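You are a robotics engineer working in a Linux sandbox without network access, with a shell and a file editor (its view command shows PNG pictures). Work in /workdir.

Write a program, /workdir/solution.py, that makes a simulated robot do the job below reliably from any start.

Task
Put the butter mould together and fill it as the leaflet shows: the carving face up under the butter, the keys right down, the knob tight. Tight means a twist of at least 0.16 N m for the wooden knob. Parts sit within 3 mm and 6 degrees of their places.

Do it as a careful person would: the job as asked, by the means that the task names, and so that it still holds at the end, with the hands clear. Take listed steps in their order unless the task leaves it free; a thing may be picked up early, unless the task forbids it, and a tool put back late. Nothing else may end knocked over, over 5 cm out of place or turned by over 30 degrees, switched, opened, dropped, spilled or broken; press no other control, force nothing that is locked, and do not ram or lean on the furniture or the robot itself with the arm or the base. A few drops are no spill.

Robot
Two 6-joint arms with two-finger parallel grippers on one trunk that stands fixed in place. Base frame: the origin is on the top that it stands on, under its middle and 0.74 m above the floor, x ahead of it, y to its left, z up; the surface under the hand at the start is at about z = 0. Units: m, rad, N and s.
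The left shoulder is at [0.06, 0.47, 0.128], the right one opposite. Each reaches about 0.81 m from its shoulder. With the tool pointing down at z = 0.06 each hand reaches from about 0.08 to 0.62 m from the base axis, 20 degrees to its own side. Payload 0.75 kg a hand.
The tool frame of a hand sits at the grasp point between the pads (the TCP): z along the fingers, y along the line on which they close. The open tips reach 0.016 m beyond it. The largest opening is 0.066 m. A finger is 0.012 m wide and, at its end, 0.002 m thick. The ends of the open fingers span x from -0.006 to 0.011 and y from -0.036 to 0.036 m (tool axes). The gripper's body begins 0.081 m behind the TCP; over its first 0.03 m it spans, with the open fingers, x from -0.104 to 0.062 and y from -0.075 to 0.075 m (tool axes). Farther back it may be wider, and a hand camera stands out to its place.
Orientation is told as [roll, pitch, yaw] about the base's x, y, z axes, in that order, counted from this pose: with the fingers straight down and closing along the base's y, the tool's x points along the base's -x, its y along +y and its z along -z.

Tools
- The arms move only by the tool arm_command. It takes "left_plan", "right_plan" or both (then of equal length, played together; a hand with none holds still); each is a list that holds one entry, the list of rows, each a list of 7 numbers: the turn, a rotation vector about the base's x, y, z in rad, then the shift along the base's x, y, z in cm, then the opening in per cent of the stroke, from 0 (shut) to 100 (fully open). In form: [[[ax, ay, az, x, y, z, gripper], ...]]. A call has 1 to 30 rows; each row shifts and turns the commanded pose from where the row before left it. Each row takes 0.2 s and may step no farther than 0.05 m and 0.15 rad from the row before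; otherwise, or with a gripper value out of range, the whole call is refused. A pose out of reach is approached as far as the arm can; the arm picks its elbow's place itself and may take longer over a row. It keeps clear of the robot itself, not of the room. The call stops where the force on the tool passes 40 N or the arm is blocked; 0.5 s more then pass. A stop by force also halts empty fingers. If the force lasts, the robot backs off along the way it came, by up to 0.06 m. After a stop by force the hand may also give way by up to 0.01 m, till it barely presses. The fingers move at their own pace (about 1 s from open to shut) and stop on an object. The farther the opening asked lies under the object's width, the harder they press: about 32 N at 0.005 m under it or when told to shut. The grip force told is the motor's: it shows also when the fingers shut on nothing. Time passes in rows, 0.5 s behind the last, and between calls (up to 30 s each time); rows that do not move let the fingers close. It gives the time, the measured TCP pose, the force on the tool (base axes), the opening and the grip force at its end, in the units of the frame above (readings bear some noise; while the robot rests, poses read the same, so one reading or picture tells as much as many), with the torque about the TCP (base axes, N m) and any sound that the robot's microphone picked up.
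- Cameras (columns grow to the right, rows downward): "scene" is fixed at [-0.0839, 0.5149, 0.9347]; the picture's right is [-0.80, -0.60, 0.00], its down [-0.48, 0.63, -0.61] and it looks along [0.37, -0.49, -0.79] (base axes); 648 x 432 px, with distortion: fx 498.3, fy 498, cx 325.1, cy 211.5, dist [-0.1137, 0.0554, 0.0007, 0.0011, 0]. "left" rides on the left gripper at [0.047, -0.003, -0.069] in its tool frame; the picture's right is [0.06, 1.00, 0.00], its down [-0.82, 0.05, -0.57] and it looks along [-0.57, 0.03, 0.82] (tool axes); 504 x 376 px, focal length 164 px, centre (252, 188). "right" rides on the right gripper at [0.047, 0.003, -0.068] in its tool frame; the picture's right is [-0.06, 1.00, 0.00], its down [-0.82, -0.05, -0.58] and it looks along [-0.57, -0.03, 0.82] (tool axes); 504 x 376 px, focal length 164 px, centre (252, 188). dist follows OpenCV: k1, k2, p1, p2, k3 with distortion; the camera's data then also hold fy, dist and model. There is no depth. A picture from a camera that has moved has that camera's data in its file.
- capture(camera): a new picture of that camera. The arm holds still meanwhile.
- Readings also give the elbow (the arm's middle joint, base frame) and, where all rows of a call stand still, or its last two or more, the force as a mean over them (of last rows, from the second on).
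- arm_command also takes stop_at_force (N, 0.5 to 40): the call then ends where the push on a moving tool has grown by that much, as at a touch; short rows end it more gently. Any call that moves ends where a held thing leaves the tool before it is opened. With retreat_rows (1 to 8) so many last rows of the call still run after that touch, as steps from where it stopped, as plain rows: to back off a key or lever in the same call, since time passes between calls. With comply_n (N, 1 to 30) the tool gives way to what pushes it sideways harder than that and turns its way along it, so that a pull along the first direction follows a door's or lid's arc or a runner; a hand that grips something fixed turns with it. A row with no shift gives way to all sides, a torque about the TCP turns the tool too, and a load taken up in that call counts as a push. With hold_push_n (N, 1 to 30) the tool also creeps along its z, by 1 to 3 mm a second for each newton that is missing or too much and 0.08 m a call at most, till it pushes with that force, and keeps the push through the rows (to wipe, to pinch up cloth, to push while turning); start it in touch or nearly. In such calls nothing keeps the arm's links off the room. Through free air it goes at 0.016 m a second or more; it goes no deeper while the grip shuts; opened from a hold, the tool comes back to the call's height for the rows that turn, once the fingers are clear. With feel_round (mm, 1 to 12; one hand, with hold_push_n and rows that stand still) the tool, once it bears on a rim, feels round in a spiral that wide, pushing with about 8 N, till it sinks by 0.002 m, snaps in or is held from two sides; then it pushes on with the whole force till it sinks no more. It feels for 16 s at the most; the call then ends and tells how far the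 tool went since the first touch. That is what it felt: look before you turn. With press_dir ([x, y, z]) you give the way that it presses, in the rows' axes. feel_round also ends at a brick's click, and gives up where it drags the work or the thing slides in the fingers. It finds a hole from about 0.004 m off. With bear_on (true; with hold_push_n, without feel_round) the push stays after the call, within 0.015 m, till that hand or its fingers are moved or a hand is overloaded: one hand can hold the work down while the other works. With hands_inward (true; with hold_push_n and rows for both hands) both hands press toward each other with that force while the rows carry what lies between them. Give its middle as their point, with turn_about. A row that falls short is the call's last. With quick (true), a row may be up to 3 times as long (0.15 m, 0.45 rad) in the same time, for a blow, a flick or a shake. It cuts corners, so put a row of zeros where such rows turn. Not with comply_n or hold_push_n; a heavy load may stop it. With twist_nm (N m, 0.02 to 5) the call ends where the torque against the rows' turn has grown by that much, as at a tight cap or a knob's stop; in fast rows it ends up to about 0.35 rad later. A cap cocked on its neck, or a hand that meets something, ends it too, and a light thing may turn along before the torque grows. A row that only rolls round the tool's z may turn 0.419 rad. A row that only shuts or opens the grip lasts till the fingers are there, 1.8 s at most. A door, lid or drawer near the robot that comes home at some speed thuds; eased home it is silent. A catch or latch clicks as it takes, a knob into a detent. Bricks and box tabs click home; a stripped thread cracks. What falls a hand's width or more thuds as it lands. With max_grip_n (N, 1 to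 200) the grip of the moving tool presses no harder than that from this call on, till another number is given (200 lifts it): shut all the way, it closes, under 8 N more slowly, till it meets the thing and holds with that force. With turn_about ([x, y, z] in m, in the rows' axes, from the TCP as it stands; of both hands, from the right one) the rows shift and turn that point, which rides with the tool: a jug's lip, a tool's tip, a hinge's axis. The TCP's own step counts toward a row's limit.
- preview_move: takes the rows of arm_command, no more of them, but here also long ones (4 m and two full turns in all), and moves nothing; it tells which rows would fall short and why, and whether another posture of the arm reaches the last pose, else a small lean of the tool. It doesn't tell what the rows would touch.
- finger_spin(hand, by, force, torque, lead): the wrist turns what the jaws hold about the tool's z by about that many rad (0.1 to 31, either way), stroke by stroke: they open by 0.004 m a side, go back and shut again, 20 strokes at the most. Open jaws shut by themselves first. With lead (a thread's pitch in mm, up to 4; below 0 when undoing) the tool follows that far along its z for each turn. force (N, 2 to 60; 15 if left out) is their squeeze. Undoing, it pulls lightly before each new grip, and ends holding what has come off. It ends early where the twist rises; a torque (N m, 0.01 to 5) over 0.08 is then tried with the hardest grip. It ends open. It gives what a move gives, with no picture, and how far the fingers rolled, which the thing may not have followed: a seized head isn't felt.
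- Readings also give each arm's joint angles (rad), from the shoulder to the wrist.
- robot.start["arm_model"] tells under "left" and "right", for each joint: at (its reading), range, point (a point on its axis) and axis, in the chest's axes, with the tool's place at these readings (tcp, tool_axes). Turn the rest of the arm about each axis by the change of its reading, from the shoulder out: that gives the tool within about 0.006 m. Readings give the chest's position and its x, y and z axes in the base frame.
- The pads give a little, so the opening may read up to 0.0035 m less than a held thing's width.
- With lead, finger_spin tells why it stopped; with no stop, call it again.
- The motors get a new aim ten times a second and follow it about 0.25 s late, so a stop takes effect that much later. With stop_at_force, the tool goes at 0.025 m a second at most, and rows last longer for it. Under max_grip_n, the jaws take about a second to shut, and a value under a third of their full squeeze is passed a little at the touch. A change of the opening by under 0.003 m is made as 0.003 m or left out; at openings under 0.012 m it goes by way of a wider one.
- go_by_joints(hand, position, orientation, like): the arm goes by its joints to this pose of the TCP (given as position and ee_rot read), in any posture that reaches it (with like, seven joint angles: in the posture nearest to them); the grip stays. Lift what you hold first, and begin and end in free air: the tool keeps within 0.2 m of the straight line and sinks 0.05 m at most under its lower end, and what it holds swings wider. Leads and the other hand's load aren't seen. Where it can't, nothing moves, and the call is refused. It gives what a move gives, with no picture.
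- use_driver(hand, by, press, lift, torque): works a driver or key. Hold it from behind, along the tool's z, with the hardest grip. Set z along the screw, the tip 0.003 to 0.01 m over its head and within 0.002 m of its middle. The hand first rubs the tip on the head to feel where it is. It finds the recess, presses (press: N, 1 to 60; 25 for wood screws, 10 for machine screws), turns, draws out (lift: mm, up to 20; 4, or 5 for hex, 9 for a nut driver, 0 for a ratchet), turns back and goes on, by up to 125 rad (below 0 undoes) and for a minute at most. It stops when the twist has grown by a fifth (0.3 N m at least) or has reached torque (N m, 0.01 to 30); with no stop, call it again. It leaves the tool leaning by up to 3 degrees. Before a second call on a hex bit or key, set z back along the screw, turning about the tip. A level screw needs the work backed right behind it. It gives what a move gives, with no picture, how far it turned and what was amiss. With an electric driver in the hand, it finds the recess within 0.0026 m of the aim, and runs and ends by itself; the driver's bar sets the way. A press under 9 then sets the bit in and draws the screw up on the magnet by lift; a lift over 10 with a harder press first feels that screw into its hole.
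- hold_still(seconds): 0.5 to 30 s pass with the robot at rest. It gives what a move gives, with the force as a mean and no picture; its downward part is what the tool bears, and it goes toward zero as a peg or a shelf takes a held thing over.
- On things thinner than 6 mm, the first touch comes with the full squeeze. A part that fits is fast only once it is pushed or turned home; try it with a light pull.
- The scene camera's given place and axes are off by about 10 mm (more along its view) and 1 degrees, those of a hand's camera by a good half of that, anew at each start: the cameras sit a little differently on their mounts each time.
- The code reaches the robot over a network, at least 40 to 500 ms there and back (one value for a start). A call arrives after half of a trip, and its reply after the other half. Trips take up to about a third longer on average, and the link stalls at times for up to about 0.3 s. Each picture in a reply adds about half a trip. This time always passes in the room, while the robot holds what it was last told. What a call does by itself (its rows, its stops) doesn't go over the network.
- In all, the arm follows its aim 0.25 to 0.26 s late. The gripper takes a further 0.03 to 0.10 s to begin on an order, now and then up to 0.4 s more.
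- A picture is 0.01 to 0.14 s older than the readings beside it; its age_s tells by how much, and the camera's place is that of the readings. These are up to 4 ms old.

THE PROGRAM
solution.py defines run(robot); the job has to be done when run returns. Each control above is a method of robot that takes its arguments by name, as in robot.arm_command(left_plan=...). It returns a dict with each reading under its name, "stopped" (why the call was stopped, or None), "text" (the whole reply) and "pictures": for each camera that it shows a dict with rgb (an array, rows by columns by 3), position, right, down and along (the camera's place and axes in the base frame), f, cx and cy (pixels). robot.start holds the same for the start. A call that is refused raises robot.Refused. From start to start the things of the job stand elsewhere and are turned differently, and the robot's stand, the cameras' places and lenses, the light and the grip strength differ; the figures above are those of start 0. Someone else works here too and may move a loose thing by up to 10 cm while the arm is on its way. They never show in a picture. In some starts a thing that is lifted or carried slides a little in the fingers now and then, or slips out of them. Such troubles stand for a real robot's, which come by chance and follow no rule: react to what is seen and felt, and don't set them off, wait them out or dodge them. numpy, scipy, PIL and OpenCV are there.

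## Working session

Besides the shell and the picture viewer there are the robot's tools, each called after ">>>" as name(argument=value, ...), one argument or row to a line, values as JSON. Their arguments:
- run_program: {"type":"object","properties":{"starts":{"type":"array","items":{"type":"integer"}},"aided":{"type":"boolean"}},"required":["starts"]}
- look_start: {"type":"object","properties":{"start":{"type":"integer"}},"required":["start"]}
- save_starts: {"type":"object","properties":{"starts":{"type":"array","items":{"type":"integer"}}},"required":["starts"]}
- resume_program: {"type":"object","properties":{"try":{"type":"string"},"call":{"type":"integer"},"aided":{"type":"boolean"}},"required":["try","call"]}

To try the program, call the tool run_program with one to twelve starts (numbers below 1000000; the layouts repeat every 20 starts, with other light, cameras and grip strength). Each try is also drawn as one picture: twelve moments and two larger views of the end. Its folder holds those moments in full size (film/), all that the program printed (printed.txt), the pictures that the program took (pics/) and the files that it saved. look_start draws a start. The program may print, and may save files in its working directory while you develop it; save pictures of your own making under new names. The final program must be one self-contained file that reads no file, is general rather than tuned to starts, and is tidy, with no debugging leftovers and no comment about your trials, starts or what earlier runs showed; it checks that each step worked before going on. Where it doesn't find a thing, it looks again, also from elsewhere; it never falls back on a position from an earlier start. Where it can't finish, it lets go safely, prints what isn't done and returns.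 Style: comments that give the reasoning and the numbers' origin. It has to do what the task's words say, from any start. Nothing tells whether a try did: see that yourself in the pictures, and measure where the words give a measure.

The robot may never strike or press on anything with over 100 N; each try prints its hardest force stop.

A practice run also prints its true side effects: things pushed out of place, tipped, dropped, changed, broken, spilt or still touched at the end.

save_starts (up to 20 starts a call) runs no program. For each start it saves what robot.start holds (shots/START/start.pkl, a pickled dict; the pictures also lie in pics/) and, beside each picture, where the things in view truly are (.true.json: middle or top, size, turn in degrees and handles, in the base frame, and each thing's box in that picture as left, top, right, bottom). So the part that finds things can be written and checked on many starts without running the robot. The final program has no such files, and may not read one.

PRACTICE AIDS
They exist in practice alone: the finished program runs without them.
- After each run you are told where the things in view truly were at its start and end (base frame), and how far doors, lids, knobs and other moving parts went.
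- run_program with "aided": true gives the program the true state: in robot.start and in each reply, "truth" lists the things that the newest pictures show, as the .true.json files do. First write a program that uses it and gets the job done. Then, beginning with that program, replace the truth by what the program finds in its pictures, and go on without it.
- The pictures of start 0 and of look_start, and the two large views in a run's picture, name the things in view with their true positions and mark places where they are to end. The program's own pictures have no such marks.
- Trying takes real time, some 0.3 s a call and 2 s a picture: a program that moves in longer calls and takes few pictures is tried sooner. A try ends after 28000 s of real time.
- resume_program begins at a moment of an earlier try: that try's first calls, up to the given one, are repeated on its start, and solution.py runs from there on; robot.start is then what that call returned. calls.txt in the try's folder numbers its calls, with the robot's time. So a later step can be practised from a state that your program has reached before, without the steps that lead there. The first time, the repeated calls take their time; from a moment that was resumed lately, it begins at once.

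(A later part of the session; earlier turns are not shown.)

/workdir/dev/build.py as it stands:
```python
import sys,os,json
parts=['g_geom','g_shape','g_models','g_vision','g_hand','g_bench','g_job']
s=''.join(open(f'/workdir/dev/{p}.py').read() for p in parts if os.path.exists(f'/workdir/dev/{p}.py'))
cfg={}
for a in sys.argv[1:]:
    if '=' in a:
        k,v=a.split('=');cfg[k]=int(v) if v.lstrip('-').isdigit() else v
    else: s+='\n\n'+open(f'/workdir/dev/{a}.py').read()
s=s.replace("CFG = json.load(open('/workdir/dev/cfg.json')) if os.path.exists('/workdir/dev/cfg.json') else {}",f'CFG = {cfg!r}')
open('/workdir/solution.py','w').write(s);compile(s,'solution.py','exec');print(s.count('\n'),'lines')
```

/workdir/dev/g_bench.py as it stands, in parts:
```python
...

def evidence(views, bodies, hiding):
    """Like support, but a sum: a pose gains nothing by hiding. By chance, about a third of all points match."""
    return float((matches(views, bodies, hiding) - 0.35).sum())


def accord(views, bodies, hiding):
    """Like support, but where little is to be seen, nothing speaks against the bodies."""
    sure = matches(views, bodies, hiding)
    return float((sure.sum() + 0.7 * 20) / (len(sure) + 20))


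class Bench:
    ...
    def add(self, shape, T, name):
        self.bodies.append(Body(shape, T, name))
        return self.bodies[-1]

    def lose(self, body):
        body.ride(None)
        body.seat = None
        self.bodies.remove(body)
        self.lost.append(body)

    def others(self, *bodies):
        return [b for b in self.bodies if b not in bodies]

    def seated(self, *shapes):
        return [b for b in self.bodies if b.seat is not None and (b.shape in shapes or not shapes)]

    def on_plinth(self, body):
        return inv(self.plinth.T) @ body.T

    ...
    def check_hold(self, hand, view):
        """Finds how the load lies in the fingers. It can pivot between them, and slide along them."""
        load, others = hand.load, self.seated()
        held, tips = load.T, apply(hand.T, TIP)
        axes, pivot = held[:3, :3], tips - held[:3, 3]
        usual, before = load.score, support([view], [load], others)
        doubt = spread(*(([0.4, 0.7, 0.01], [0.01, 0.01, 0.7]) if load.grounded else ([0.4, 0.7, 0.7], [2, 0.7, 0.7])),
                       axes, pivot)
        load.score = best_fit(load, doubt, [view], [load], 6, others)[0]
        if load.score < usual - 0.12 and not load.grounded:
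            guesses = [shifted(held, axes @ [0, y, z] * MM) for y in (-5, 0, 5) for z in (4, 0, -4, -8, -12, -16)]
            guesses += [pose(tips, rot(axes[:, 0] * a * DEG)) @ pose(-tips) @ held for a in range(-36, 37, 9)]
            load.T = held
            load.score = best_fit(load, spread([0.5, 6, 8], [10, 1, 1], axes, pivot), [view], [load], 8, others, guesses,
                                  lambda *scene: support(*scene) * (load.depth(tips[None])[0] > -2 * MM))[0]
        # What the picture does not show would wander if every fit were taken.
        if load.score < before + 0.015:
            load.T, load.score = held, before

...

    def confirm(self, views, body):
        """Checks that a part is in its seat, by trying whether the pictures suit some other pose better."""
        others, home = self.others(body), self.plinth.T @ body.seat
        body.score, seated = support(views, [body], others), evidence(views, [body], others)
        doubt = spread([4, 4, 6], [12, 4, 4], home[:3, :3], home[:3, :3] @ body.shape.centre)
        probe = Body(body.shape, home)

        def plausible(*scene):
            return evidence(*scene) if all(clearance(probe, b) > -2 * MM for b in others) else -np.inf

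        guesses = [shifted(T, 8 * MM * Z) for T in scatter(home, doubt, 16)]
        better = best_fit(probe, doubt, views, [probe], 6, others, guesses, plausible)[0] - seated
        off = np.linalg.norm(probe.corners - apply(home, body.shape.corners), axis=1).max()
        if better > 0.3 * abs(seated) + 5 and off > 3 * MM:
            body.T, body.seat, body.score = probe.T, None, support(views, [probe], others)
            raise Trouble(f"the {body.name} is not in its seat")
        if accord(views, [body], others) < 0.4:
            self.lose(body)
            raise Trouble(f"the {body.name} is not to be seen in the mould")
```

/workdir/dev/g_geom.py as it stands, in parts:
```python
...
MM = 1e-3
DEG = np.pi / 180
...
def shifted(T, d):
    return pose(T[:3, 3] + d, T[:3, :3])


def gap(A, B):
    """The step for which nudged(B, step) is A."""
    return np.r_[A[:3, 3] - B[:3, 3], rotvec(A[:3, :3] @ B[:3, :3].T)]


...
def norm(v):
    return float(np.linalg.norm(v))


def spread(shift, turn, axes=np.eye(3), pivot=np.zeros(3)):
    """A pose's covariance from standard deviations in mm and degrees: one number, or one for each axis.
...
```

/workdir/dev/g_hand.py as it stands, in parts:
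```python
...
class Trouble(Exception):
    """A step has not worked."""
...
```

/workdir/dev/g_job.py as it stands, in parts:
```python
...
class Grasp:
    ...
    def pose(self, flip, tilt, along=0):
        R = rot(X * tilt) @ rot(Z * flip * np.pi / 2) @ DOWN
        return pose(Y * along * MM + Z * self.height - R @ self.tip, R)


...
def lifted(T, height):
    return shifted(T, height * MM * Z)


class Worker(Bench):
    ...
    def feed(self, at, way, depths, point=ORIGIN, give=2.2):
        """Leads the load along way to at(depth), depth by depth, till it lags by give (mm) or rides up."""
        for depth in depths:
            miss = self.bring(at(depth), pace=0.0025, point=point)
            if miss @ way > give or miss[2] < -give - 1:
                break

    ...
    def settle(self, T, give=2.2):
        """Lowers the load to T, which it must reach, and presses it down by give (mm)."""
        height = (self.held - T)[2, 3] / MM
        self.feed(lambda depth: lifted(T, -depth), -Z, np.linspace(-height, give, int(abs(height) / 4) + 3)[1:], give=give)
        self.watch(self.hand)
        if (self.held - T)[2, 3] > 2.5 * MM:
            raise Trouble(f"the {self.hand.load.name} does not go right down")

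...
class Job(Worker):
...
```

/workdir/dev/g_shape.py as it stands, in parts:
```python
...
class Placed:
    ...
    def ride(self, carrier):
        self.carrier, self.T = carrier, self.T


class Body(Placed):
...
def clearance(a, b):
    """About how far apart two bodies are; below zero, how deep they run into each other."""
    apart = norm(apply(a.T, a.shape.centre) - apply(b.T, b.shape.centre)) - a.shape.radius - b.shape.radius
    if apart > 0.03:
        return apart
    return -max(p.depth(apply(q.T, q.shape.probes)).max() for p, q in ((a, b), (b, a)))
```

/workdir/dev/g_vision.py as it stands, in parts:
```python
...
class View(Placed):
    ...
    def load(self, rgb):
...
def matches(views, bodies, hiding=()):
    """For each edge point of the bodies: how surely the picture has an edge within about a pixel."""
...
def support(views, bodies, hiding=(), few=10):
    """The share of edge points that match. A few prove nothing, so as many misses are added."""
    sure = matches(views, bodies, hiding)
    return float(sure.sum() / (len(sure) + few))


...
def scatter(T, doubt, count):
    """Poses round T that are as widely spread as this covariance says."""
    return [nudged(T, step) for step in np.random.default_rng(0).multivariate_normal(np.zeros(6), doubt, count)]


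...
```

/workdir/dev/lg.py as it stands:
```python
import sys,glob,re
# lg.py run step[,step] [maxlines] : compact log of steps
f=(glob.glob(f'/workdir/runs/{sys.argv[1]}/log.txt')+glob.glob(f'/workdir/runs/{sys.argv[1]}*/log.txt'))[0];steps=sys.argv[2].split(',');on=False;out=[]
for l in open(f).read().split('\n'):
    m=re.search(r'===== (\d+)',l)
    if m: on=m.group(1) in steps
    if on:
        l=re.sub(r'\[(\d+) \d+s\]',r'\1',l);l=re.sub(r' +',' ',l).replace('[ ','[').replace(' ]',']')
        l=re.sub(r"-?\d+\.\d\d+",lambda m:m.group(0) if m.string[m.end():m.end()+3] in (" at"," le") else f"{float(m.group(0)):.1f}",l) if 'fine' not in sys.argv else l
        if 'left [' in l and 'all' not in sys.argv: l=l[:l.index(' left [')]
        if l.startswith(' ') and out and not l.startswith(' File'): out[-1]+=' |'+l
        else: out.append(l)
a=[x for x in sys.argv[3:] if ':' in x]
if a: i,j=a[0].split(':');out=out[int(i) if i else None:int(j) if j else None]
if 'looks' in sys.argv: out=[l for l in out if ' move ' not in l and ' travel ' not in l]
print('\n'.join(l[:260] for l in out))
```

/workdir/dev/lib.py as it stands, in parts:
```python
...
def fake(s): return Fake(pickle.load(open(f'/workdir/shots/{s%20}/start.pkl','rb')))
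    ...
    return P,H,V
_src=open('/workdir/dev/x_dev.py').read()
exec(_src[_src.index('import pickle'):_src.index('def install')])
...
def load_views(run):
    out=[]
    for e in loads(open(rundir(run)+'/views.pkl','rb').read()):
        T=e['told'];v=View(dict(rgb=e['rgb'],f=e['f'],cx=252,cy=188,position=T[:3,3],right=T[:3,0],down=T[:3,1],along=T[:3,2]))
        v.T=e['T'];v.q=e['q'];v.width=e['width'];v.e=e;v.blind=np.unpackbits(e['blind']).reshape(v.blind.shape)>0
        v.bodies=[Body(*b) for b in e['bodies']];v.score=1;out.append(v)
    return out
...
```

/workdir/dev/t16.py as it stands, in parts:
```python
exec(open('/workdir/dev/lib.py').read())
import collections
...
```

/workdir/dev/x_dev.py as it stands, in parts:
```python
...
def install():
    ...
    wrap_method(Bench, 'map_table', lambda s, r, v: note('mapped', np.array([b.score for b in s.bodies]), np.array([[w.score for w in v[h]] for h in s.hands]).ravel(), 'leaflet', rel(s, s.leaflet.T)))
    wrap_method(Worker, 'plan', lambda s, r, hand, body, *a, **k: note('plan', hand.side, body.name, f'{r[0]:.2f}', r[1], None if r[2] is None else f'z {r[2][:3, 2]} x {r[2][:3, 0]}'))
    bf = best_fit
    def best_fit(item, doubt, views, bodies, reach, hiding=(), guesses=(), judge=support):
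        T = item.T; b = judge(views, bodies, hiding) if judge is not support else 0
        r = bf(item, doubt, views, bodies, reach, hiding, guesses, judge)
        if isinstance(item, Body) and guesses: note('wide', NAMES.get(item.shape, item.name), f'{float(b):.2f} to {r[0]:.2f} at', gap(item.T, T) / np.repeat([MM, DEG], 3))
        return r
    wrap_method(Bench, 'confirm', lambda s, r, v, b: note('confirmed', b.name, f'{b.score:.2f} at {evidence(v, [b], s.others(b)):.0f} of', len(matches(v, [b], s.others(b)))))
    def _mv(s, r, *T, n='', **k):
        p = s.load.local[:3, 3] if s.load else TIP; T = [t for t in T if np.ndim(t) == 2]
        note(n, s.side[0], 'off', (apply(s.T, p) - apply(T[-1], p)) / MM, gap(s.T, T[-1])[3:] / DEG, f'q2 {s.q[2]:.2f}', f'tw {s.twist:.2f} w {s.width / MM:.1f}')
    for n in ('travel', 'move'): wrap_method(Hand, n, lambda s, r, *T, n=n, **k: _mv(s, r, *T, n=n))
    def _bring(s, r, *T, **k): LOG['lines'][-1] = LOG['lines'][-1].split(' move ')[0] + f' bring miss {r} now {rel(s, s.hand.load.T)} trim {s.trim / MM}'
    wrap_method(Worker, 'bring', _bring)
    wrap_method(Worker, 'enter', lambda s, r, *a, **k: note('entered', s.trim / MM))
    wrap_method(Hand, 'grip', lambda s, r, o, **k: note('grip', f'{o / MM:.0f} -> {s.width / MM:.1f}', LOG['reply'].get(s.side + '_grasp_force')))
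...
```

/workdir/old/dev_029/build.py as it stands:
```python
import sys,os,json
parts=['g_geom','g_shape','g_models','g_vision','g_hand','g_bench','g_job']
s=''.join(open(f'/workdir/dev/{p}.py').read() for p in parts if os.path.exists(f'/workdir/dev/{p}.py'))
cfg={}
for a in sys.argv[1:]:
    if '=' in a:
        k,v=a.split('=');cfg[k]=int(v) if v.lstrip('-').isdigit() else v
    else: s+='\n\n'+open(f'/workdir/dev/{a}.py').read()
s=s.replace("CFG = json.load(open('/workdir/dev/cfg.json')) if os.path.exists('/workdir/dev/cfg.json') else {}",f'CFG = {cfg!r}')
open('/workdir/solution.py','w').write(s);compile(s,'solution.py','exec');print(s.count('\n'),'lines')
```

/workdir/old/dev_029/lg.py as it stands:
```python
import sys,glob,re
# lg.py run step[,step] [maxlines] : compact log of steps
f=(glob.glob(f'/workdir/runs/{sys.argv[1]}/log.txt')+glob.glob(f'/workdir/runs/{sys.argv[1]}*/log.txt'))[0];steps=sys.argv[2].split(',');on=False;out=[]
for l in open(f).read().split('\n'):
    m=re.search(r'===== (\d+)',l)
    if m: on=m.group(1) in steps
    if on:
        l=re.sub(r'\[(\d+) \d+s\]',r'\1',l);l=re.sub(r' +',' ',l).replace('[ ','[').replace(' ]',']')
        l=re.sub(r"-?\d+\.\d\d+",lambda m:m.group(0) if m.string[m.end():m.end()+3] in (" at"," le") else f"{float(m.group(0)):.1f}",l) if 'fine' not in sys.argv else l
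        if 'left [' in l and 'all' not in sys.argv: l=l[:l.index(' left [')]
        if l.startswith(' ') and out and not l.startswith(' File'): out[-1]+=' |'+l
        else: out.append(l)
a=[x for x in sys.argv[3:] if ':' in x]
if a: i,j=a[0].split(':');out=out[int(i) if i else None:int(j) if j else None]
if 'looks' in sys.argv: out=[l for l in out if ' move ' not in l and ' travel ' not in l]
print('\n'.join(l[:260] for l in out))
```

```bash
cd /workdir && cat > dev/t17.py <<'EOF'
exec(open('/workdir/dev/lib.py').read())
_bf=best_fit;OUT=[]
def best_fit(item,doubt,views,bodies,reach,hiding=(),guesses=(),judge=support):
    T=item.T;r=_bf(item,doubt,views,bodies,reach,hiding,guesses,judge);OUT[:]=[r[0],gap(item.T,T)/np.repeat([MM,DEG],3)];return r
def setup(v,job):
    job.bodies=v.bodies;job.lost=[];job.plinth=v.bodies[0]
    for b in job.bodies:
        for sh,seat,_ in job.steps:
            if b.shape is sh and norm((job.on_plinth(b)-seat)[:3,3])<0.007: b.ride(job.plinth);b.seat=seat;b.new=None
for run in sys.argv[1:]:
    V=load_views(run);job=Job(fake(0));seen=set()
    for i,v in enumerate(V):
        if v.e['load'] is not None or 'glance' in v.e['label'] or v.width<0.064: continue
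        setup(v,job);new=[b for b in job.seated() if id(b.seat) not in seen]
        for b in new:
            seen.add(id(b.seat));t=time.process_time();e=evidence([v],[b],job.others(b));n=len(matches([v],[b],job.others(b)))
            try: job.confirm([v],b);r='ok'
            except Trouble as x: r=str(x)
            print(run,i,b.name,f'n {n} ev {e:.0f} alt {OUT[0]:.0f}',OUT[1].round(0),r,f'{time.process_time()-t:.1f}s')
EOF
python3 dev/t17.py 029_start9 029_start5 029_start8 029_start3 029_start6
```

```text
029_start9 27 end board n 232 ev 113 alt 43 [ 2. -6. 14. -7. -4.  2.] ok 0.3s
029_start9 36 end board n 217 ev 118 alt -19 [-6. -5.  7.  2. -1. -1.] ok 0.3s
029_start9 46 carved block n 113 ev 45 alt -inf [-2.  3.  2.  1.  8.  1.] ok 0.2s
029_start9 58 side board n 107 ev 49 alt 48 [-0.  0. -0.  0. -1.  0.] ok 0.3s
029_start9 74 side board n 294 ev 146 alt 146 [ 1. -0.  0.  1. -1.  0.] ok 0.4s
029_start9 85 key n 18 ev 7 alt 8 [-0.  0.  0. -0. -0.  1.] ok 0.2s
029_start9 99 key n 62 ev 25 alt 26 [-1. -1. -1. -1.  0.  0.] ok 0.3s
029_start9 109 key n 36 ev 13 alt 15 [ 2.  1.  1.  0. -1. -3.] ok 0.3s
029_start9 122 key n 65 ev 28 alt 31 [-1.  0. -0.  1.  1.  2.] ok 0.3s
029_start9 130 butter n 170 ev 18 alt 81 [-1. 11. 27. 35. -3.  0.] the butter is not in its seat 0.4s
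029_start9 139 presser n 255 ev 124 alt 125 [-1. -1. -1.  0. -1. -0.] ok 0.4s
029_start5 27 end board n 249 ev 136 alt 47 [-1.  5. 25. 13.  3. -2.] ok 0.3s
029_start5 38 end board n 228 ev 116 alt 58 [-11.  12.  16.  16.   4.   3.] ok 0.3s
029_start5 62 side board n 111 ev 19 alt -inf [ 1. -4.  1. -7. -1. -0.] ok 0.3s
029_start5 62 carved block n 96 ev 21 alt -inf [ 2. -1.  5.  4. -7.  3.] ok 0.3s
029_start5 77 side board n 278 ev 93 alt -inf [-0.  4. 11. -0. -0. -3.] ok 0.4s
029_start5 91 key n 15 ev -2 alt 4 [-3.  8. -2.  9.  2. -3.] the key is not in its seat 0.2s
029_start5 101 key n 71 ev 2 alt -inf [-5.  3.  3.  0.  4. -2.] ok 0.3s
029_start5 112 key n 30 ev -3 alt -1 [ 2.  2.  4.  3.  1. -1.] ok 0.2s
029_start5 122 key n 57 ev -4 alt 11 [-2. -0. 10.  3.  1. -2.] the key is not in its seat 0.3s
029_start5 130 butter n 153 ev -15 alt -11 [-2.  3.  7. -1.  1. -1.] the butter is not to be seen in the mould 0.3s
029_start5 140 presser n 212 ev -6 alt 21 [-0. -3. 13. 11. -5.  2.] the presser is not in its seat 0.4s
029_start8 27 end board n 228 ev 107 alt -inf [-1.  0.  0.  1.  0.  0.] ok 0.3s
029_start8 36 end board n 230 ev 104 alt 45 [ 4.  6. 10.  3. -7. -2.] ok 0.3s
029_start8 46 carved block n 125 ev 57 alt 65 [-3. -2.  3. -0. -5.  0.] ok 0.3s
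029_start8 58 side board n 104 ev 42 alt -inf [ 1. -2.  6.  1. -3.  1.] ok 0.3s
029_start8 80 side board n 283 ev 123 alt 125 [-0. -1.  0.  1.  0.  0.] ok 0.4s
029_start8 90 key n 32 ev 14 alt 14 [ 1.  1. -1.  0. -1.  2.] ok 0.3s
029_start8 103 key n 65 ev 29 alt 33 [-1. -0. -1. -0.  1. -1.] ok 0.3s
029_start8 113 key n 39 ev 12 alt 12 [ 2.  0. -1. -0. -1. -2.] ok 0.2s
029_start8 123 key n 68 ev 23 alt 27 [-0. -0.  1. -0.  0.  2.] ok 0.3s
029_start8 131 butter n 153 ev 81 alt 131 [ 1.  1. 23.  2. -9.  1.] the butter is not in its seat 0.4s
029_start8 139 presser n 265 ev 133 alt 133 [-0.  0.  0.  1.  0.  0.] ok 0.4s
029_start3 28 end board n 241 ev 118 alt -inf [-0. -0. -1. -0. -1.  0.] ok 0.3s
029_start3 37 end board n 247 ev 120 alt 25 [ -2.  -1.  10. -13.   1.  -3.] ok 0.3s
029_start3 47 carved block n 117 ev 61 alt 70 [-1. -2.  2. -0. -2.  0.] ok 0.3s
029_start3 62 side board n 118 ev 58 alt 60 [-0.  0.  1.  1. -1.  1.] ok 0.3s
029_start3 78 side board n 302 ev 155 alt 164 [-0. -0.  0. -1. -1.  0.] ok 0.4s
029_start3 88 key n 15 ev -1 alt -0 [-0. -4. -1. -6. -1.  0.] ok 0.2s
029_start3 98 key n 57 ev 3 alt 24 [-1. -1. -2. -2. -1. -1.] the key is not in its seat 0.2s
029_start3 108 key n 26 ev 10 alt 12 [ 1.  0.  1. -1. -2. -1.] ok 0.2s
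029_start3 118 key n 50 ev 20 alt 25 [-1. -0.  0. -1.  0.  0.] ok 0.2s
029_start3 126 butter n 107 ev 31 alt 33 [ 1. -1.  8. -9. -1.  1.] ok 0.3s
029_start3 136 presser n 220 ev 108 alt 110 [-1.  0.  6. -0.  1.  0.] ok 0.4s
029_start6 26 end board n 220 ev 112 alt 12 [-8. -0. 11.  8.  5.  6.] ok 0.3s
029_start6 37 end board n 217 ev 103 alt 51 [-9. 15. 14. 18.  2.  3.] ok 0.3s
029_start6 47 carved block n 111 ev 46 alt 63 [-0. -2.  2.  1.  6.  1.] ok 0.3s
029_start6 60 side board n 134 ev 50 alt 51 [-0.  0. -0. -1.  0. -0.] ok 0.3s
029_start6 74 side board n 288 ev 136 alt 140 [-0. -1.  0.  0. -0.  0.] ok 0.4s
029_start6 84 key n 27 ev 10 alt 11 [ 0.  1.  0.  1. -2.  1.] ok 0.3s
029_start6 95 key n 66 ev 28 alt 28 [ 0. -0.  0. -0. -1. -1.] ok 0.2s
029_start6 105 key n 38 ev 13 alt 8 [ 3.  0. 10.  2.  1. -1.] ok 0.3s
029_start6 115 key n 63 ev 28 alt 27 [-0. -0.  0. -0. -0.  1.] ok 0.2s
029_start6 123 butter n 167 ev 88 alt 71 [-5.  1.  5. -3.  2. -0.] ok 0.4s
029_start6 131 presser n 251 ev 134 alt 134 [-1.  2.  2.  1.  0.  0.] ok 0.4s
```

```bash
cd /workdir && python3 - <<'EOF'
s=open('dev/g_bench.py').read()
a=s.index('    def confirm(')
s=s[:a]+'''    def confirm(self, views, body):
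        """Checks that a part is in its seat: if it looks doubtful, whether another pose suits better."""
        others, home = self.others(body), self.plinth.T @ body.seat
        body.score = accord(views, [body], others)
        if body.score > 0.65:
            return
        probe, mould = Body(body.shape, body.T), [b for b in self.seated() if b is not body]
        overlap = {b: min(clearance(body, b), 0) - 2 * MM for b in others}

        def evidence(*_):
            """Counts for the whole mould, since the part hides some of it. A third of all points match by chance."""
            if any(clearance(probe, b) < overlap[b] for b in others):
                return -np.inf
            return (matches(views, [probe, *mould], self.others(body, *mould)) - 0.5).sum()

        seated, count = evidence(), len(matches(views, [body], others))
        doubt = spread([4, 4, 6], [12, 4, 4], home[:3, :3], home[:3, :3] @ body.shape.centre)
        guesses = [shifted(T, 8 * MM * Z) for T in scatter(home, doubt, 16)]
        gain = best_fit(probe, doubt, views, [probe], 6, others, guesses, evidence)[0] - seated
        off = gap(probe.T @ pose(body.shape.centre), home @ pose(body.shape.centre))
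        if gain > 0.1 * count + 6 and (norm(off[:3]) > 3 * MM or norm(off[3:]) > 6 * DEG):
            body.T, body.seat, body.score = probe.T, None, support(views, [probe], others)
            raise Trouble(f"the {body.name} is not in its seat")
        if body.score < 0.4:
            self.lose(body)
            raise Trouble(f"the {body.name} is not to be seen in the mould")
'''
a=s.index('def evidence(views');b=s.index('def accord(')
s=s[:a]+s[b:]
s=s.replace('''            load.score = best_fit(load, spread([0.5, 6, 8], [10, 1, 1], axes, pivot), [view], [load], 8, others, guesses,
''','''            doubt = spread([0.5, 6, 8], [10, 1, 1], axes, pivot)
            load.score = best_fit(load, doubt, [view], [load], 8, others, guesses,
''')
open('dev/g_bench.py','w').write(s)
s=open('dev/g_job.py').read()
s=s.replace('''        self.feed(lambda depth: lifted(T, -depth), -Z, np.linspace(-height, give, int(abs(height) / 4) + 3)[1:], give=give)
''','''        depths = np.linspace(-height, give, int(abs(height) / 4) + 3)[1:]
        self.feed(lambda depth: lifted(T, -depth), -Z, depths, give=give)
''')
open('dev/g_job.py','w').write(s)
s=open('dev/x_dev.py').read()
s=s.replace("f'{b.score:.2f} at {evidence(v, [b], s.others(b)):.0f} of'","f'{b.score:.2f} at n'")
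open('dev/x_dev.py','w').write(s)
s=open('dev/t17.py').read()
s=s.replace("T=item.T;r=_bf(","T=item.T;b0=judge(views,bodies,hiding);r=_bf(").replace("OUT[:]=[r[0],","OUT[:]=[r[0]-b0,")
s=s.replace("e=evidence([v],[b],job.others(b));","e=accord([v],[b],job.others(b));OUT[:]=[];").replace("            print(run,i,b.name,f'n {n} ev {e:.0f} alt","            if OUT: print(run,i,b.name,f'n {n} acc {e:.2f} gain")
open('dev/t17.py','w').write(s)
EOF
python3 dev/t17.py 029_start{9,5,8,3,6,10,11,15,7,0,2}
```

```text
029_start9 130 butter n 170 acc 0.48 gain 73 [-0. 10. 26. 35. -3. -1.] the butter is not in its seat 0.6s
029_start5 62 side board n 111 acc 0.55 gain -inf [ 2. -4.  3. -6. -2. -0.] ok 0.3s
029_start5 62 carved block n 96 acc 0.60 gain -inf [ 1.  1.  6.  4. -5.  2.] ok 0.3s
029_start5 91 key n 15 acc 0.49 gain 5 [1. 2. 3. 3. 1. 1.] ok 0.5s
029_start5 101 key n 71 acc 0.45 gain 3 [-0. -5. -4. -7. -6. -4.] ok 0.6s
029_start5 112 key n 30 acc 0.44 gain 2 [  3.  -5.   8. -12.  -0.   0.] ok 0.6s
029_start5 122 key n 57 acc 0.39 gain 8 [-2.  7.  8. 16.  2.  0.] the key is not to be seen in the mould 0.4s
029_start5 130 butter n 153 acc 0.31 gain 8 [-3.  1.  6. -1.  0.  0.] the butter is not to be seen in the mould 0.4s
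029_start5 140 presser n 212 acc 0.35 gain 28 [-0. -3. 13. 11. -5.  3.] the presser is not in its seat 0.5s
029_start3 88 key n 15 acc 0.52 gain 4 [-0. -2. -1. -4. -0.  0.] ok 0.4s
029_start3 98 key n 57 acc 0.48 gain 21 [-2. -1. -2. -2. -1. -1.] ok 0.3s
029_start3 126 butter n 107 acc 0.65 gain 1 [-1.  7.  8. -2. -4.  1.] ok 0.4s
029_start11 100 key n 40 acc 0.64 gain 1 [ 0. -0. -2.  0.  1. -0.] ok 0.4s
029_start7 44 carved block n 131 acc 0.36 gain 24 [ 7. -0. -0. -1.  1.  0.] the carved block is not in its seat 0.3s
```

```bash
cd /workdir && python3 dev/build.py x_dev
```

```text
1806 lines
```

>>> run_program(
  starts=[4,7],
  aided=true,
)

```text
start 4: the program ran to its end; ended at 1407 s after 697 calls; force stops 0; side effects: none; picture: runs/030_start4/film.png
truly, at the start (base frame, m): mould plinth middle [0.335, 0.015, 0.011], turned -90.0 degrees; end board middle [0.302, 0.25, 0.045], turned -90.0 degrees; side board middle [0.262, 0.38, 0.041], turned -90.0 degrees; end board middle [0.302, 0.345, 0.045], turned -3.0 degrees; side board middle [0.347, 0.38, 0.041], turned -90.0 degrees; walnut key middle [0.251, -0.155, 0.046], turned -90.0 degrees; walnut key middle [0.25, -0.215, 0.046], turned -90.0 degrees; walnut key middle [0.25, -0.275, 0.046], turned -90.0 degrees; walnut key middle [0.25, -0.335, 0.046], turned -90.0 degrees; carved block middle [0.479, 0.311, 0.016], turned -25.0 degrees; butter block middle [0.422, -0.161, 0.029], turned 15.0 degrees; presser plate middle [0.502, -0.324, 0.032], turned -180.0 degrees; wooden knob middle [0.472, -0.26, 0.027], turned -90.0 degrees; butter board middle [0.362, -0.28, 0.016], turned -90.0 degrees; mould board middle [0.362, 0.31, 0.011], turned -90.0 degrees; butter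 mould leaflet middle [0.635, 0.015, 0.133], turned -90.0 degrees
truly, at the end (base frame, m): mould plinth middle [0.334, 0.016, 0.011], turned -90.0 degrees; end board middle [0.334, -0.043, 0.049], turned -90.0 degrees; side board middle [0.369, 0.016, 0.053], turned -91.0 degrees; end board middle [0.334, 0.075, 0.049], turned 90.0 degrees; side board middle [0.3, 0.016, 0.053], turned -91.0 degrees; walnut key middle [0.385, 0.075, 0.066], turned -90.0 degrees; walnut key middle [0.284, 0.075, 0.066], turned 90.0 degrees; walnut key middle [0.384, -0.043, 0.066], turned -90.0 degrees; walnut key middle [0.283, -0.043, 0.066], turned 90.0 degrees; presser plate middle [0.334, 0.016, 0.094], turned -92.0 degrees; wooden knob middle [0.334, 0.016, 0.121], turned -74.0 degrees; mould board middle [0.362, 0.31, 0.011], turned -90.0 degrees; butter board middle [0.362, -0.28, 0.016], turned -90.0 degrees
Trouble: the key does not go in.
The mould is together and filled, and the knob is tight.
0:survey@0 1:end@43 2:end@76 3:carved@108 4:side@137 5:side@197 6:key@267 7:key@306 8:key@345 ! 9:review@412 10:key@415 11:key@444 12:butter@482 13:presser@515 14:knob@546 15:end@696 t 1407 cpu 82

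start 7: the program ran to its end; ended at 1439 s after 825 calls; force stops 0; side effects: none; picture: runs/030_start7/film.png
truly, at the start (base frame, m): mould plinth middle [0.335, -0.085, 0.011], turned -90.0 degrees; end board middle [0.302, 0.15, 0.045], turned -90.0 degrees; side board middle [0.262, 0.28, 0.041], turned -90.0 degrees; end board middle [0.302, 0.08, 0.045], turned -90.0 degrees; side board middle [0.347, 0.28, 0.041], turned -90.0 degrees; walnut key middle [0.251, -0.255, 0.046], turned -90.0 degrees; walnut key middle [0.25, -0.315, 0.046], turned -90.0 degrees; walnut key middle [0.25, -0.375, 0.046], turned -90.0 degrees; walnut key middle [0.25, -0.435, 0.046], turned -90.0 degrees; carved block middle [0.45, 0.304, 0.016], turned 81.0 degrees; butter block middle [0.344, -0.247, 0.029], turned -18.0 degrees; presser plate middle [0.374, -0.519, 0.032], turned -103.0 degrees; wooden knob middle [0.396, -0.359, 0.027], turned 143.0 degrees; butter board middle [0.362, -0.38, 0.016], turned -90.0 degrees; mould board middle [0.362, 0.21, 0.011], turned -90.0 degrees; butter mould leaflet middle [0.635, -0.085, 0.133], turned -90.0 degrees
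truly, at the end (base frame, m): mould plinth middle [0.335, -0.087, 0.011], turned -90.0 degrees; end board middle [0.335, -0.146, 0.049], turned -91.0 degrees; side board middle [0.37, -0.088, 0.053], turned -90.0 degrees; end board middle [0.335, -0.028, 0.049], turned -91.0 degrees; side board middle [0.3, -0.087, 0.053], turned -91.0 degrees; walnut key middle [0.386, -0.029, 0.066], turned -90.0 degrees; walnut key middle [0.285, -0.027, 0.066], turned 89.0 degrees; walnut key middle [0.385, -0.147, 0.066], turned -90.0 degrees; walnut key middle [0.284, -0.146, 0.066], turned 89.0 degrees; carved block middle [0.335, -0.087, 0.028], turned 89.0 degrees; butter block middle [0.332, -0.087, 0.053], turned -91.0 degrees; presser plate middle [0.335, -0.088, 0.094], turned -92.0 degrees; wooden knob middle [0.335, -0.088, 0.121], turned 160.0 degrees; butter board middle [0.362, -0.38, 0.016], turned -90.0 degrees; mould board middle [0.362, 0.21, 0.011], turned -90.0 degrees
Trouble: the carved block is not in its seat.
Trouble: the key does not go in.
Trouble: the key is not in its seat.
Trouble: the right arm was stopped in row 7 (right hand): the held thing left the tool; the commanded pose is now the measured one.
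Trouble: the butter has slipped out.
The mould is together and filled, and the knob is tight.
0:survey@0 1:end@43 2:end@75 3:carved@107 ! 4:review@138 5:carved@140 6:side@169 7:side@220 8:key@271 9:key@310 10:key@349 ! 11:review@415 12:key@418 13:key@447 ! 14:review@517 15:key@519 16:butter@562 ! 17:review@575 ! 18:search@580 19:review@605 20:butter@607 21:presser@643 22:knob@676 23:end@824 t 1439 cpu 98
```

```bash
cd /workdir; python3 dev/lg.py 030_start4 8 0:62 | cut -c1-200
```

```text
345 ===== 8 key
345 plan right key 1.5 0.0 z [0. 0.2 -1.0] x [-0. -1.0 -0.2]
345 plan right key 1.5 0.0 z [0. 0.2 -1.0] x [-0. -1.0 -0.2]
347 travel r off [0.4 1.6 0.2] [0.0 -0.3 -0.2] q2 2.2 tw -0.0 w 36.0
348 look#101 0.82 | key 0.71 at [-84.3 -291.0 -12.1] [-0.1 0.1 -0.4]
349 move r off [0.4 1.0 0.5] [0.1 -0.3 -0.1] q2 2.3 tw 0.1 w 36.0
350 look#102 0.80 | key 0.72 at [-84.4 -290.8 -12.2] [-0.1 0.1 -0.2]
351 move r off [-0.5 1.4 1.3] [0.5 -0.3 -0.1] q2 2.3 tw 0.0 w 36.0
352 grip 0 -> 18.0 32.9
353 move r off [-0.3 -0.5 -0.2] [-0.0 -0.1 -0.2] q2 2.2 tw -0.0 w 18.0
354 true walnut [0.2, -0.3, 0.1] -90.0 1;
354 look#103 0.79 | load 0.74 at [-85.0 -290.9 23.0] [-0.1 -0.0 -0.4] tips [-0.4 1.6 59.9] [10.5 -0.4 -0.1]
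355 travel r off [0.6 0.6 33.0] [2.8 -2.4 0.1] q2 0.9 tw 0.0 w 18.0
356 true walnut [0.4, -0.0, 0.2] -90.0 4;
356 look#104 0.80 | load 0.67 at [56.0 -59.0 102.5] [2.7 -2.8 0.2] tips [-0.3 2.7 61.7] [10.3 -0.0 -0.1] | mould 0.83 at [-1.0 0.9 0.2] | now [56.0 -59.3 102.5] [2.7 -2.8 0.0] | en [-0.1 0. 0. -0.3 0.
357 bring miss [0.5 -0.5 0.4] now [54.0 -58.2 70.5] [0.0 0.0 -0.4] trim [0. 0. 0.]
358 true walnut [0.4, -0.0, 0.1] -90.0 0;
358 look#105 0.82 | load 0.63 at [53.8 -57.9 70.7] [0.1 -0.0 -0.4] tips [-0.3 2.7 61.7] [10.3 -0.0 -0.1] | mould 0.81 at [-0.7 0.9 0.0] | now [53.6 -57.7 70.6] [0.1 -0.1 -0.3] | en [0.3 0.3 -0.0 -0.4 
359 bring miss [0.2 -1.1 0.3] now [54.2 -57.3 51.0] [0.1 -0.2 -0.2] trim [0. 0. 0.]
360 true walnut [0.4, -0.0, 0.1] -90.0 0;
360 look#106 0.85 | load 0.59 at [54.3 -57.0 51.3] [0.1 -0.2 -0.1] tips [-0.3 2.7 61.6] [10.3 -0.0 -0.1] | mould 0.84 at [-0.7 0.8 0.1] | now [54.2 -57.0 51.2] [0.1 -0.2 -0.1] | en [0.2 0.1 -0.0 -0.5 
361 bring miss [-0.7 -1.5 0.9] now [50.9 -57.0 48.5] [0.2 -0.2 -0.1] trim [0. 0. 0.]
362 bring miss [0.2 -0.4 -1.2] now [50.0 -58.1 48.1] [0.1 -0.1 -0.1] trim [0. 0. 0.]
363 bring miss [-0.6 -1.1 0.9] now [50.9 -57.5 43.5] [0.2 -0.2 -0.2] trim [0.1 -0.3 -0.7]
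364 bring miss [-0.9 -1.2 -1.3] now [51.1 -57.4 43.2] [0.4 -0.3 -0.2] trim [-0.2 -0.9 -0.2]
365 bring miss [-1.5 -2.0 -3.6] now [51.8 -56.6 43.0] [0.7 -0.6 -0.3] trim [-0.2 -0.9 -0.2]
366 true walnut [0.4, -0.0, 0.1] -90.0 1;
366 look#107 0.83 | load 0.65 at [52.1 -58.7 42.7] [-1.6 -0.8 -0.2] tips [-0.4 2.7 62.2] [12.4 0.1 -0.2] | mould 0.82 at [-0.7 0.6 0.1] | now [52.1 -58.6 42.4] [-1.6 -0.8 -0.2] | en [-0.2 0.4 0.1 -0.9
367 bring miss [0.8 -1.3 1.1] now [50.3 -56.2 47.3] [0.1 -0.1 -0.2] trim [-0.2 -0.9 -0.2]
368 bring miss [0.8 -1. -0.3] now [50.3 -56.5 46.2] [0.1 -0.1 -0.2] trim [-0.2 -0.9 -0.2]
369 bring miss [-0.3 -0.6 0.7] now [51.4 -57.0 42.7] [0.1 -0.3 -0.3] trim [0.2 -1.5 -0.4]
370 bring miss [-0.6 -0.8 -1.7] now [51.6 -56.9 42.6] [0.2 -0.3 -0.3] trim [0.1 -1.9 0.0]
371 bring miss [-1.2 -1.1 -4.0] now [52.2 -56.5 42.4] [0.6 -0.5 -0.1] trim [0.1 -1.9 0.0]
372 look#108 0.78 | load 0.61 at [52.0 -56.6 42.8] [0.6 -0.4 -0.0] tips [-0.4 2.7 62.2] [12.4 0.1 -0.2] | mould 0.80 at [-0.6 0.3 0.1] | now [52.0 -56.6 42.5] [0.6 -0.4 -0.0] | en [0.1 0.2 0.1 -0.7 0.
373 bring miss [1.4 1.7 2.4] now [49.6 -60.7 46.4] [-0.2 0.2 0.2] trim [0.1 -1.9 0.0]
374 bring miss [-0.2 1.4 -0.6] now [51.1 -60.4 46.9] [-0.0 -0.0 -0.2] trim [0.1 -1.9 0.0]
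375 bring miss [-1.4 -0.4 -1.0] now [52.4 -58.7 44.8] [0.4 -0.3 -0.4] trim [-0.1 -1.0 -0.4]
376 bring miss [-1.2 -0.9 -1.2] now [52.2 -58.1 42.5] [0.5 -0.3 -0.2] trim [-0.9 -1.3 -1.0]
377 bring miss [-1.6 -1. -3.6] now [52.5 -58.1 42.4] [0.6 -0.5 -0.2] trim [-0.9 -1.3 -1.0]
378 look#109 0.79 | load 0.61 at [51.9 -58.9 42.2] [-0.3 -0.1 -0.1] tips [-0.4 2.5 62.7] [13.4 -0.3 -0.2] | mould 0.80 at [-0.5 0.3 0.2] | now [51.9 -58.9 41.9] [-0.3 -0.1 -0.1] | en [-0.3 0.1 0.1 -0.
379 bring miss [1.4 2.7 1.8] now [49.1 -59.9 47.0] [-0.3 0.0 -0.1] trim [-0.9 -1.3 -1.0]
380 bring miss [0.6 0.8 0.2] now [49.9 -58.1 46.1] [0.1 -0.2 -0.2] trim [-0.9 -1.3 -1.0]
381 bring miss [0.2 0.1 -0.1] now [50.3 -57.4 43.9] [0.1 -0.2 -0.2] trim [-0.5 -0.8 -0.9]
382 bring miss [-0.2 -0.7 -1.0] now [50.7 -56.7 42.3] [0.3 -0.2 -0.4] trim [-0.4 -0.7 -0.9]
383 bring miss [-1.6 -1.9 -3.0] now [52.1 -55.5 41.8] [0.7 -0.6 -0.4] trim [-0.4 -0.7 -0.9]
384 look#110 0.76 | load 0.60 at [51.7 -55.4 42.0] [0.7 -0.6 -0.4] tips [-0.3 2.5 62.7] [13.4 -0.3 -0.2] | mould 0.80 at [-0.5 0.3 0.1] | now [51.8 -55.4 41.6] [0.7 -0.6 -0.3] | en [-0.4 0.2 0.2 -0.7 
385 bring miss [2.3 1.9 4.9] now [48.7 -61.6 43.4] [-0.3 0.3 -0.1] trim [-0.4 -0.7 -0.9]
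386 bring miss [0.8 0.3 1.5] now [50.2 -60.0 44.3] [-0.1 0.0 -0.2] trim [-0.4 -0.7 -0.9]
387 bring miss [-0.3 -1.1 -0.5] now [51.3 -58.6 43.8] [0.2 -0.3 -0.4] trim [0.1 -0.5 -0.1]
388 bring miss [0. 0.5 -0.8] now [50.9 -60.3 41.6] [0.3 -0.2 -0.1] trim [-0.1 -1.2 -0.3]
389 bring miss [-0.6 0.2 -3.2] now [51.5 -60.0 41.5] [0.3 -0.3 -0.1] trim [-0.1 -1.2 -0.3]
390 true walnut [0.4, -0.0, 0.1] -91.0 4;
390 look#111 0.76 | load 0.60 at [51.7 -59.9 42.0] [0.4 -0.3 -0.2] tips [-0.3 2.5 62.7] [13.4 -0.3 -0.2] | mould 0.79 at [-0.5 0.3 0.2] | now [51.7 -60.0 41.6] [0.4 -0.3 -0.3] | en [-0.3 0.1 0.1 -0.7 
391 bring miss [1.0 2.1 1.8] now [49.6 -58.6 46.9] [-0.2 0.1 -0.3] trim [-0.1 -1.2 -0.3]
392 bring miss [-0.0 0.5 -0.8] now [50.7 -57.0 46.9] [0.2 -0.1 -0.3] trim [-0.1 -1.2 -0.3]
393 bring miss [0. 0.0 0.1] now [50.6 -56.6 43.5] [0.2 -0.2 -0.] trim [-0.1 -0.9 -0.8]
394 bring miss [-1.2 -0.6 -0.3] now [51.8 -56.1 41.5] [0.4 -0.5 -0.2] trim [-0.1 -0.9 -0.7]
395 bring miss [-1. -0.5 -2.9] now [51.6 -56.2 41.6] [0.4 -0.3 -0.2] trim [-0.1 -0.9 -0.7]
396 true walnut [0.4, -0.0, 0.1] -91.0 4;
396 look#112 0.76 | load 0.62 at [51.3 -58.9 42.0] [-2.2 -0.1 -0.1] tips [-0.5 2.3 63.1] [15.9 -0.6 -0.3] | mould 0.81 at [-0.5 0.2 0.2] | now [51.4 -58.9 41.6] [-2.2 -0.1 -0.1] | en [-0.4 0.2 0.2 -0.
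397 bring miss [1.4 -1.3 1.8] now [49.2 -59.6 47.0] [-0.0 -0.1 -0.2] trim [-0.1 -0.9 -0.7]
398 bring miss [1.9 -1.4 -0.7] now [48.7 -59.6 47.0] [0.1 -0. -0.1] trim [-0.1 -0.9 -0.7]
```

```bash
cd /workdir && python3 dev/lg.py 030_start7 3 -26: | cut -c1-220; python3 dev/lg.py 030_start7 13 -16: | cut -c1-260;  python3 dev/lg.py 030_start7 16,17,18 | cut -c1-200
```

```text
121 bring miss [0.6 0.2 -0.1] now [-0.6 -2.4 49.1] [-21.9 -0.2 0.3] trim [0. 0. 0.]
122 true carved [0.3, -0.1, 0.1] 90.0 21;
122 look#44 0.82 | load 0.79 at [-0.4 -3.4 49.4] [-21.9 -0.2 0.2] tips [0.1 -1.4 6.3] [-14.9 -0.4 0.1] | mould 0.85 at [0.7 -0.8 0.0] | now [-0.5 -3.2 49.4] [-21.9 -0.2 0.2] | en [-0.0 -0.3 -0.0 0.3 0.2 -0.3] | en [0.3 -
123 bring miss [0.6 0.2 -0.7] now [-0.6 -2.5 23.6] [-22.0 -0.2 0.5] trim [0. 0. 0.]
124 true carved [0.3, -0.1, 0.1] 90.0 27;
124 look#45 0.66 | load 0.75 at [-0.6 -2.8 22.7] [-24.1 0.4 0.0] tips [0.8 -2.1 8.0] [-12.5 -1.1 0.7] | mould 0.75 at [0.5 -0.6 0.1] | now [-0.7 -3.1 22.4] [-24.2 0.4 0.] | en [0.6 -0.3 0.1 -0.1 0.6 -0.1] | en [0.1 0.4 0
125 bring miss [1.5 -0.9 0.9] now [-1.5 -0.3 11.7] [-10.6 0.1 -0.] trim [0. 0. 0.]
126 true carved [0.3, -0.1, 0.0] 90.0 14;
126 look#46 0.64 | load 0.81 at [-1.0 -2.3 11.1] [-12.6 -0.7 0.3] tips [1.3 -2.2 9.2] [-10.6 -0.3 0.1] | mould 0.76 at [0.7 -1.1 0.1] | now [-1.2 -1.6 10.9] [-12.6 -0.8 0.3] | en [0.2 -0.8 0.1 0.5 -0.0 0.] | en [0.4 0.6 
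127 bring miss [-1.7 -1.6 -1.5] now [1.7 1.6 4.0] [0.3 -0.2 -0.1] trim [0. 0. 0.]
128 bring miss [-1.6 -1.7 0.1] now [1.6 1.7 0.8] [0.4 -0.2 -0.0] trim [0. 0. 0.]
129 bring miss [-1.9 -1.4 -2.0] now [1.9 1.4 -0.2] [0.3 -0.3 0.0] trim [0. 0. 0.]
130 true carved [0.3, -0.1, 0.0] 90.0 1;
130 look#47 0.62 | load 0.81 at [2.3 0.1 0.1] [0.4 -0.2 0.0] tips [1.3 -2.2 9.2] [-10.6 -0.3 0.1]
130 wide plinth 0.0 to 0.76 at [-0.0 -1.1 -0.0 -0.0 -0.0 -0.1] | mould 0.77 at [0.8 -2.3 0.1] | now [2.3 1.1 0.1] [0.4 -0.2 0.0] | en [-0. -0.3 -0.0 1.0 -0.1 0.2] | en [0.3 0.3 0.1 -1.0 0.0 -0.]
131 move l off [0.4 -0.2 6.0] [-0.4 -0.3 0.] q2 0.5 tw -0.0 w 53.9
132 grip 64 -> 63.8 0.0
133 move l off [-2.3 -0.5 -2.5] [0.3 0.3 -0.2] q2 0.5 tw -0.0 w 63.8
134 true end [0.3, -0.2, 0.1] -90.0 9; carved [0.3, -0.1, 0.0] 90.0 0;
134 look#48 0.80
134 wide plinth 0.0 to 0.61 at [-0.1 -2.2 0. -0. 0. 0.2] | mould 0.65 at [0.6 -4.6 0.2] | en [-0.2 -0.6 0.1 0.8 0.2 0.8] | en [-0.1 0.7 0.1 -1.0 0.2 0.2] | ca [0.7 0.7 0.1 -0.7 0.2 -0.2]
135 travel l off [-0.6 -1.2 -0.6] [0.2 -0. 0.4] q2 0.8 tw 0.0 w 63.8
136 look#49 0.66 | mould 0.83 at [1.5 -2.4 0.2] | en [-0.7 -0.6 0.3 7.1 -0.3 0.3] | en [-1.0 -0.1 -0.0 -0.3 -0.1 0.] | ca [1.8 0.4 0.1 0.4 1.1 -1.3]
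136 wide carved block 273.7 to 339.12 at [1.3 -3.8 2.6 -1.2 4.7 0.9]
136 TROUBLE the carved block is not in its seat
137 grip 74 -> 63.8 0.0
506 bring miss [-0.5 -0.6 0.7] now [-49.6 -58.0 11.8] [0.1 -0.1 0.0] trim [0.2 0.5 -0.5]
507 bring miss [-0.6 -0.2 0.2] now [-49.5 -58.3 8.2] [0.2 -0.1 -0.1] trim [0.2 0.5 -0.5]
508 bring miss [-0.8 -0.0 -1.7] now [-49.4 -58.5 6.2] [0.0 -0.1 -0.1] trim [0.2 0.5 -0.5]
509 true walnut [0.3, -0.0, 0.1] 90.0 2; walnut [0.3, -0.2, 0.1] 89.0 21;
509 wide key 0.3 to 0.38 at [0.7 1.6 -1.1 6.6 -0.3 0.2]
509 look#142 0.77 | load 0.38 at [-48.5 -57.1 6.2] [6.8 -0.4 0.1] tips [-0.1 -4.5 59.9] [14.0 -1.6 -1.3] | mould 0.82 at [0.4 -1.9 -0.0] | now [-49.0 -58.4 4.9] [6.6 -0.5 0.3] | en [-0.1 -0.6 0.2 -1.7 0.5 -1.1] | en [0. 0. 0. -0. 0. 0.]
510 move r off [-0.0 0.2 0.1] [0.0 0.0 -0.1] q2 1.7 tw -0.0 w 18.1
511 grip 28 -> 28.0 0.1
512 move r off [-0.0 0.9 -1.3] [0.1 -0.1 -0.0] q2 1.6 tw -0.0 w 28.0
513 true walnut [0.3, -0.2, 0.1] 90.0 24;
513 look#143 0.78 | mould 0.78 at [-0.6 -1.6 0.1] | si [1.0 -0.4 0.2 -1.3 1.9 0.7] | si [1.2 0.0 0.0 0.0 0.7 0.1] | ke [-0. 0. 0. -0. 0. 0.] | ke [0. 0. 0. -0. -0. -0.] | ke [1.3 0.3 0.2 0.0 2.4 0.4] | ke [0.4 0.1 0.0 0.0 0.7 -0.1] | en [0.5 0.1 0.1 -0.3 1.1 -
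514 travel r off [-0.6 0.6 -0.5] [-0.0 0.2 -0.2] q2 1.3 tw -0.0 w 65.9
515 look#144 0.78 | mould 0.82 at [0.1 -1.6 0.1] | si [0.5 0.2 0.1 -0.2 0.6 0.2] | si [0.1 0.9 0.1 -0.3 -0.1 0.2] | ke [0.2 0.1 0.0 -0.9 0.4 0.0] | ke [-0.3 0.5 0.0 -2.0 0.0 -0.8] | ke [0.2 0.2 0.0 -0.8 0.5 0.0] | ke [-0.4 -0.2 0.0 1.3 -0.9 0.0] | en [0.1 -0.0
515 wide key 274.7 to 292.53 at [-0.0 -6.9 -1.2 -9.5 -0.2 1.1]
515 TROUBLE the key is not in its seat
516 grip 76 -> 65.9 0.0
562 ===== 16 butter
562 plan right butter 1.2 0.0 z [0. 0.1 -1.] x [-0. -1. -0.1]
565 travel r off [-0.7 1.0 0.5] [0.3 -0.4 0.1] q2 1.9 tw -0.0 w 65.9
566 look#157 0.77 | butter 0.87 at [9.1 -159.8 -11.4] [0.5 -2.0 71.4]
567 move r off [-0.5 -0.0 -0.2] [0.2 -0.3 0.1] q2 1.9 tw 0.0 w 65.9
568 look#158 0.74 | butter 0.85 at [9.1 -159.8 -11.6] [0.4 -2.0 71.5]
569 move r off [-0.5 0.8 0.4] [0.0 -0.1 0.4] q2 2.0 tw 0.1 w 65.9
570 grip 0 -> 49.8 4.8
571 move r off [-1.2 -1.4 -1.7] [-0.4 0.2 -0.2] q2 1.9 tw -0.0 w 49.8
572 true butter [0.3, -0.2, 0.1] -19.0 0;
572 look#159 0.74 | load 0.76 at [7.6 -160.5 18.6] [1.3 -0.9 71.6] tips [-0.1 1.4 27.1] [3.4 0.1 -0.1]
573 STOPPED arm_command stopped in row 7 (right hand): the held thing left the tool; the commanded pose is now the measured one
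573 TROUBLE the right arm was stopped in row 7 (right hand): the held thing left the tool; the commanded pose is now the measured one
574 grip 0 -> 12.2 0.1
575 ===== 17 review
577 TROUBLE the butter has slipped out
579 grip 11 -> 10.8 0.0
580 ===== 18 search
581 travel r off [-0.6 0.6 1.0] [-0.0 -0.2 0.2] q2 2.3 tw 0.0 w 65.9
582 true butter [0.4, -0.2, 0.0] -19.0 0;
582 look#160 0.79
583 travel r off [0.8 0.0 -0.2] [-0.0 -0.3 0.2] q2 2.3 tw 0.0 w 65.9
584 look#161 0.86
586 travel r off [0.2 0.2 0.6] [0.1 0.1 -0.4] q2 2.3 tw -0.0 w 65.9
587 look#162 0.81
587 locate butter False 0.00 at [-89.3 -372.6 153.8] [2.5 2.6 89.4] 3
588 travel r off [-0.6 0.8 -0.5] [0.3 -0.2 0.1] q2 1.8 tw 0.1 w 65.9
590 travel r off [-1.8 0.5 -0.2] [0.0 0.0 0.0] q2 1.7 tw -0.0 w 65.9
592 travel r off [-0.8 0.3 0.3] [0.1 0. 0.1] q2 1.9 tw -0.0 w 65.9
594 travel r off [-1.7 0.2 0.6] [0.1 -0.2 0.1] q2 2.0 tw 0.0 w 65.9
596 travel r off [-0.9 0.8 -0.4] [0.1 0.1 -0.1] q2 1.7 tw 0.0 w 65.9
598 travel r off [-1.3 1.1 0.6] [0.2 -0.4 0.2] q2 1.9 tw -0.0 w 65.9
600 travel r off [-0.6 0.2 0.5] [-0.0 -0.1 -0.2] q2 1.8 tw 0.0 w 65.9
602 travel r off [-0.2 0.2 0.5] [-0.1 -0.3 -0.1] q2 1.9 tw 0.0 w 65.9
604 travel r off [-0.9 0.2 0.2] [0.0 0.1 -0.0] q2 2.1 tw 0.0 w 65.9
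605 locate butter True 0.87 at [19.2 -151.8 -12.1] [0.7 -1.8 71.3] 9
```

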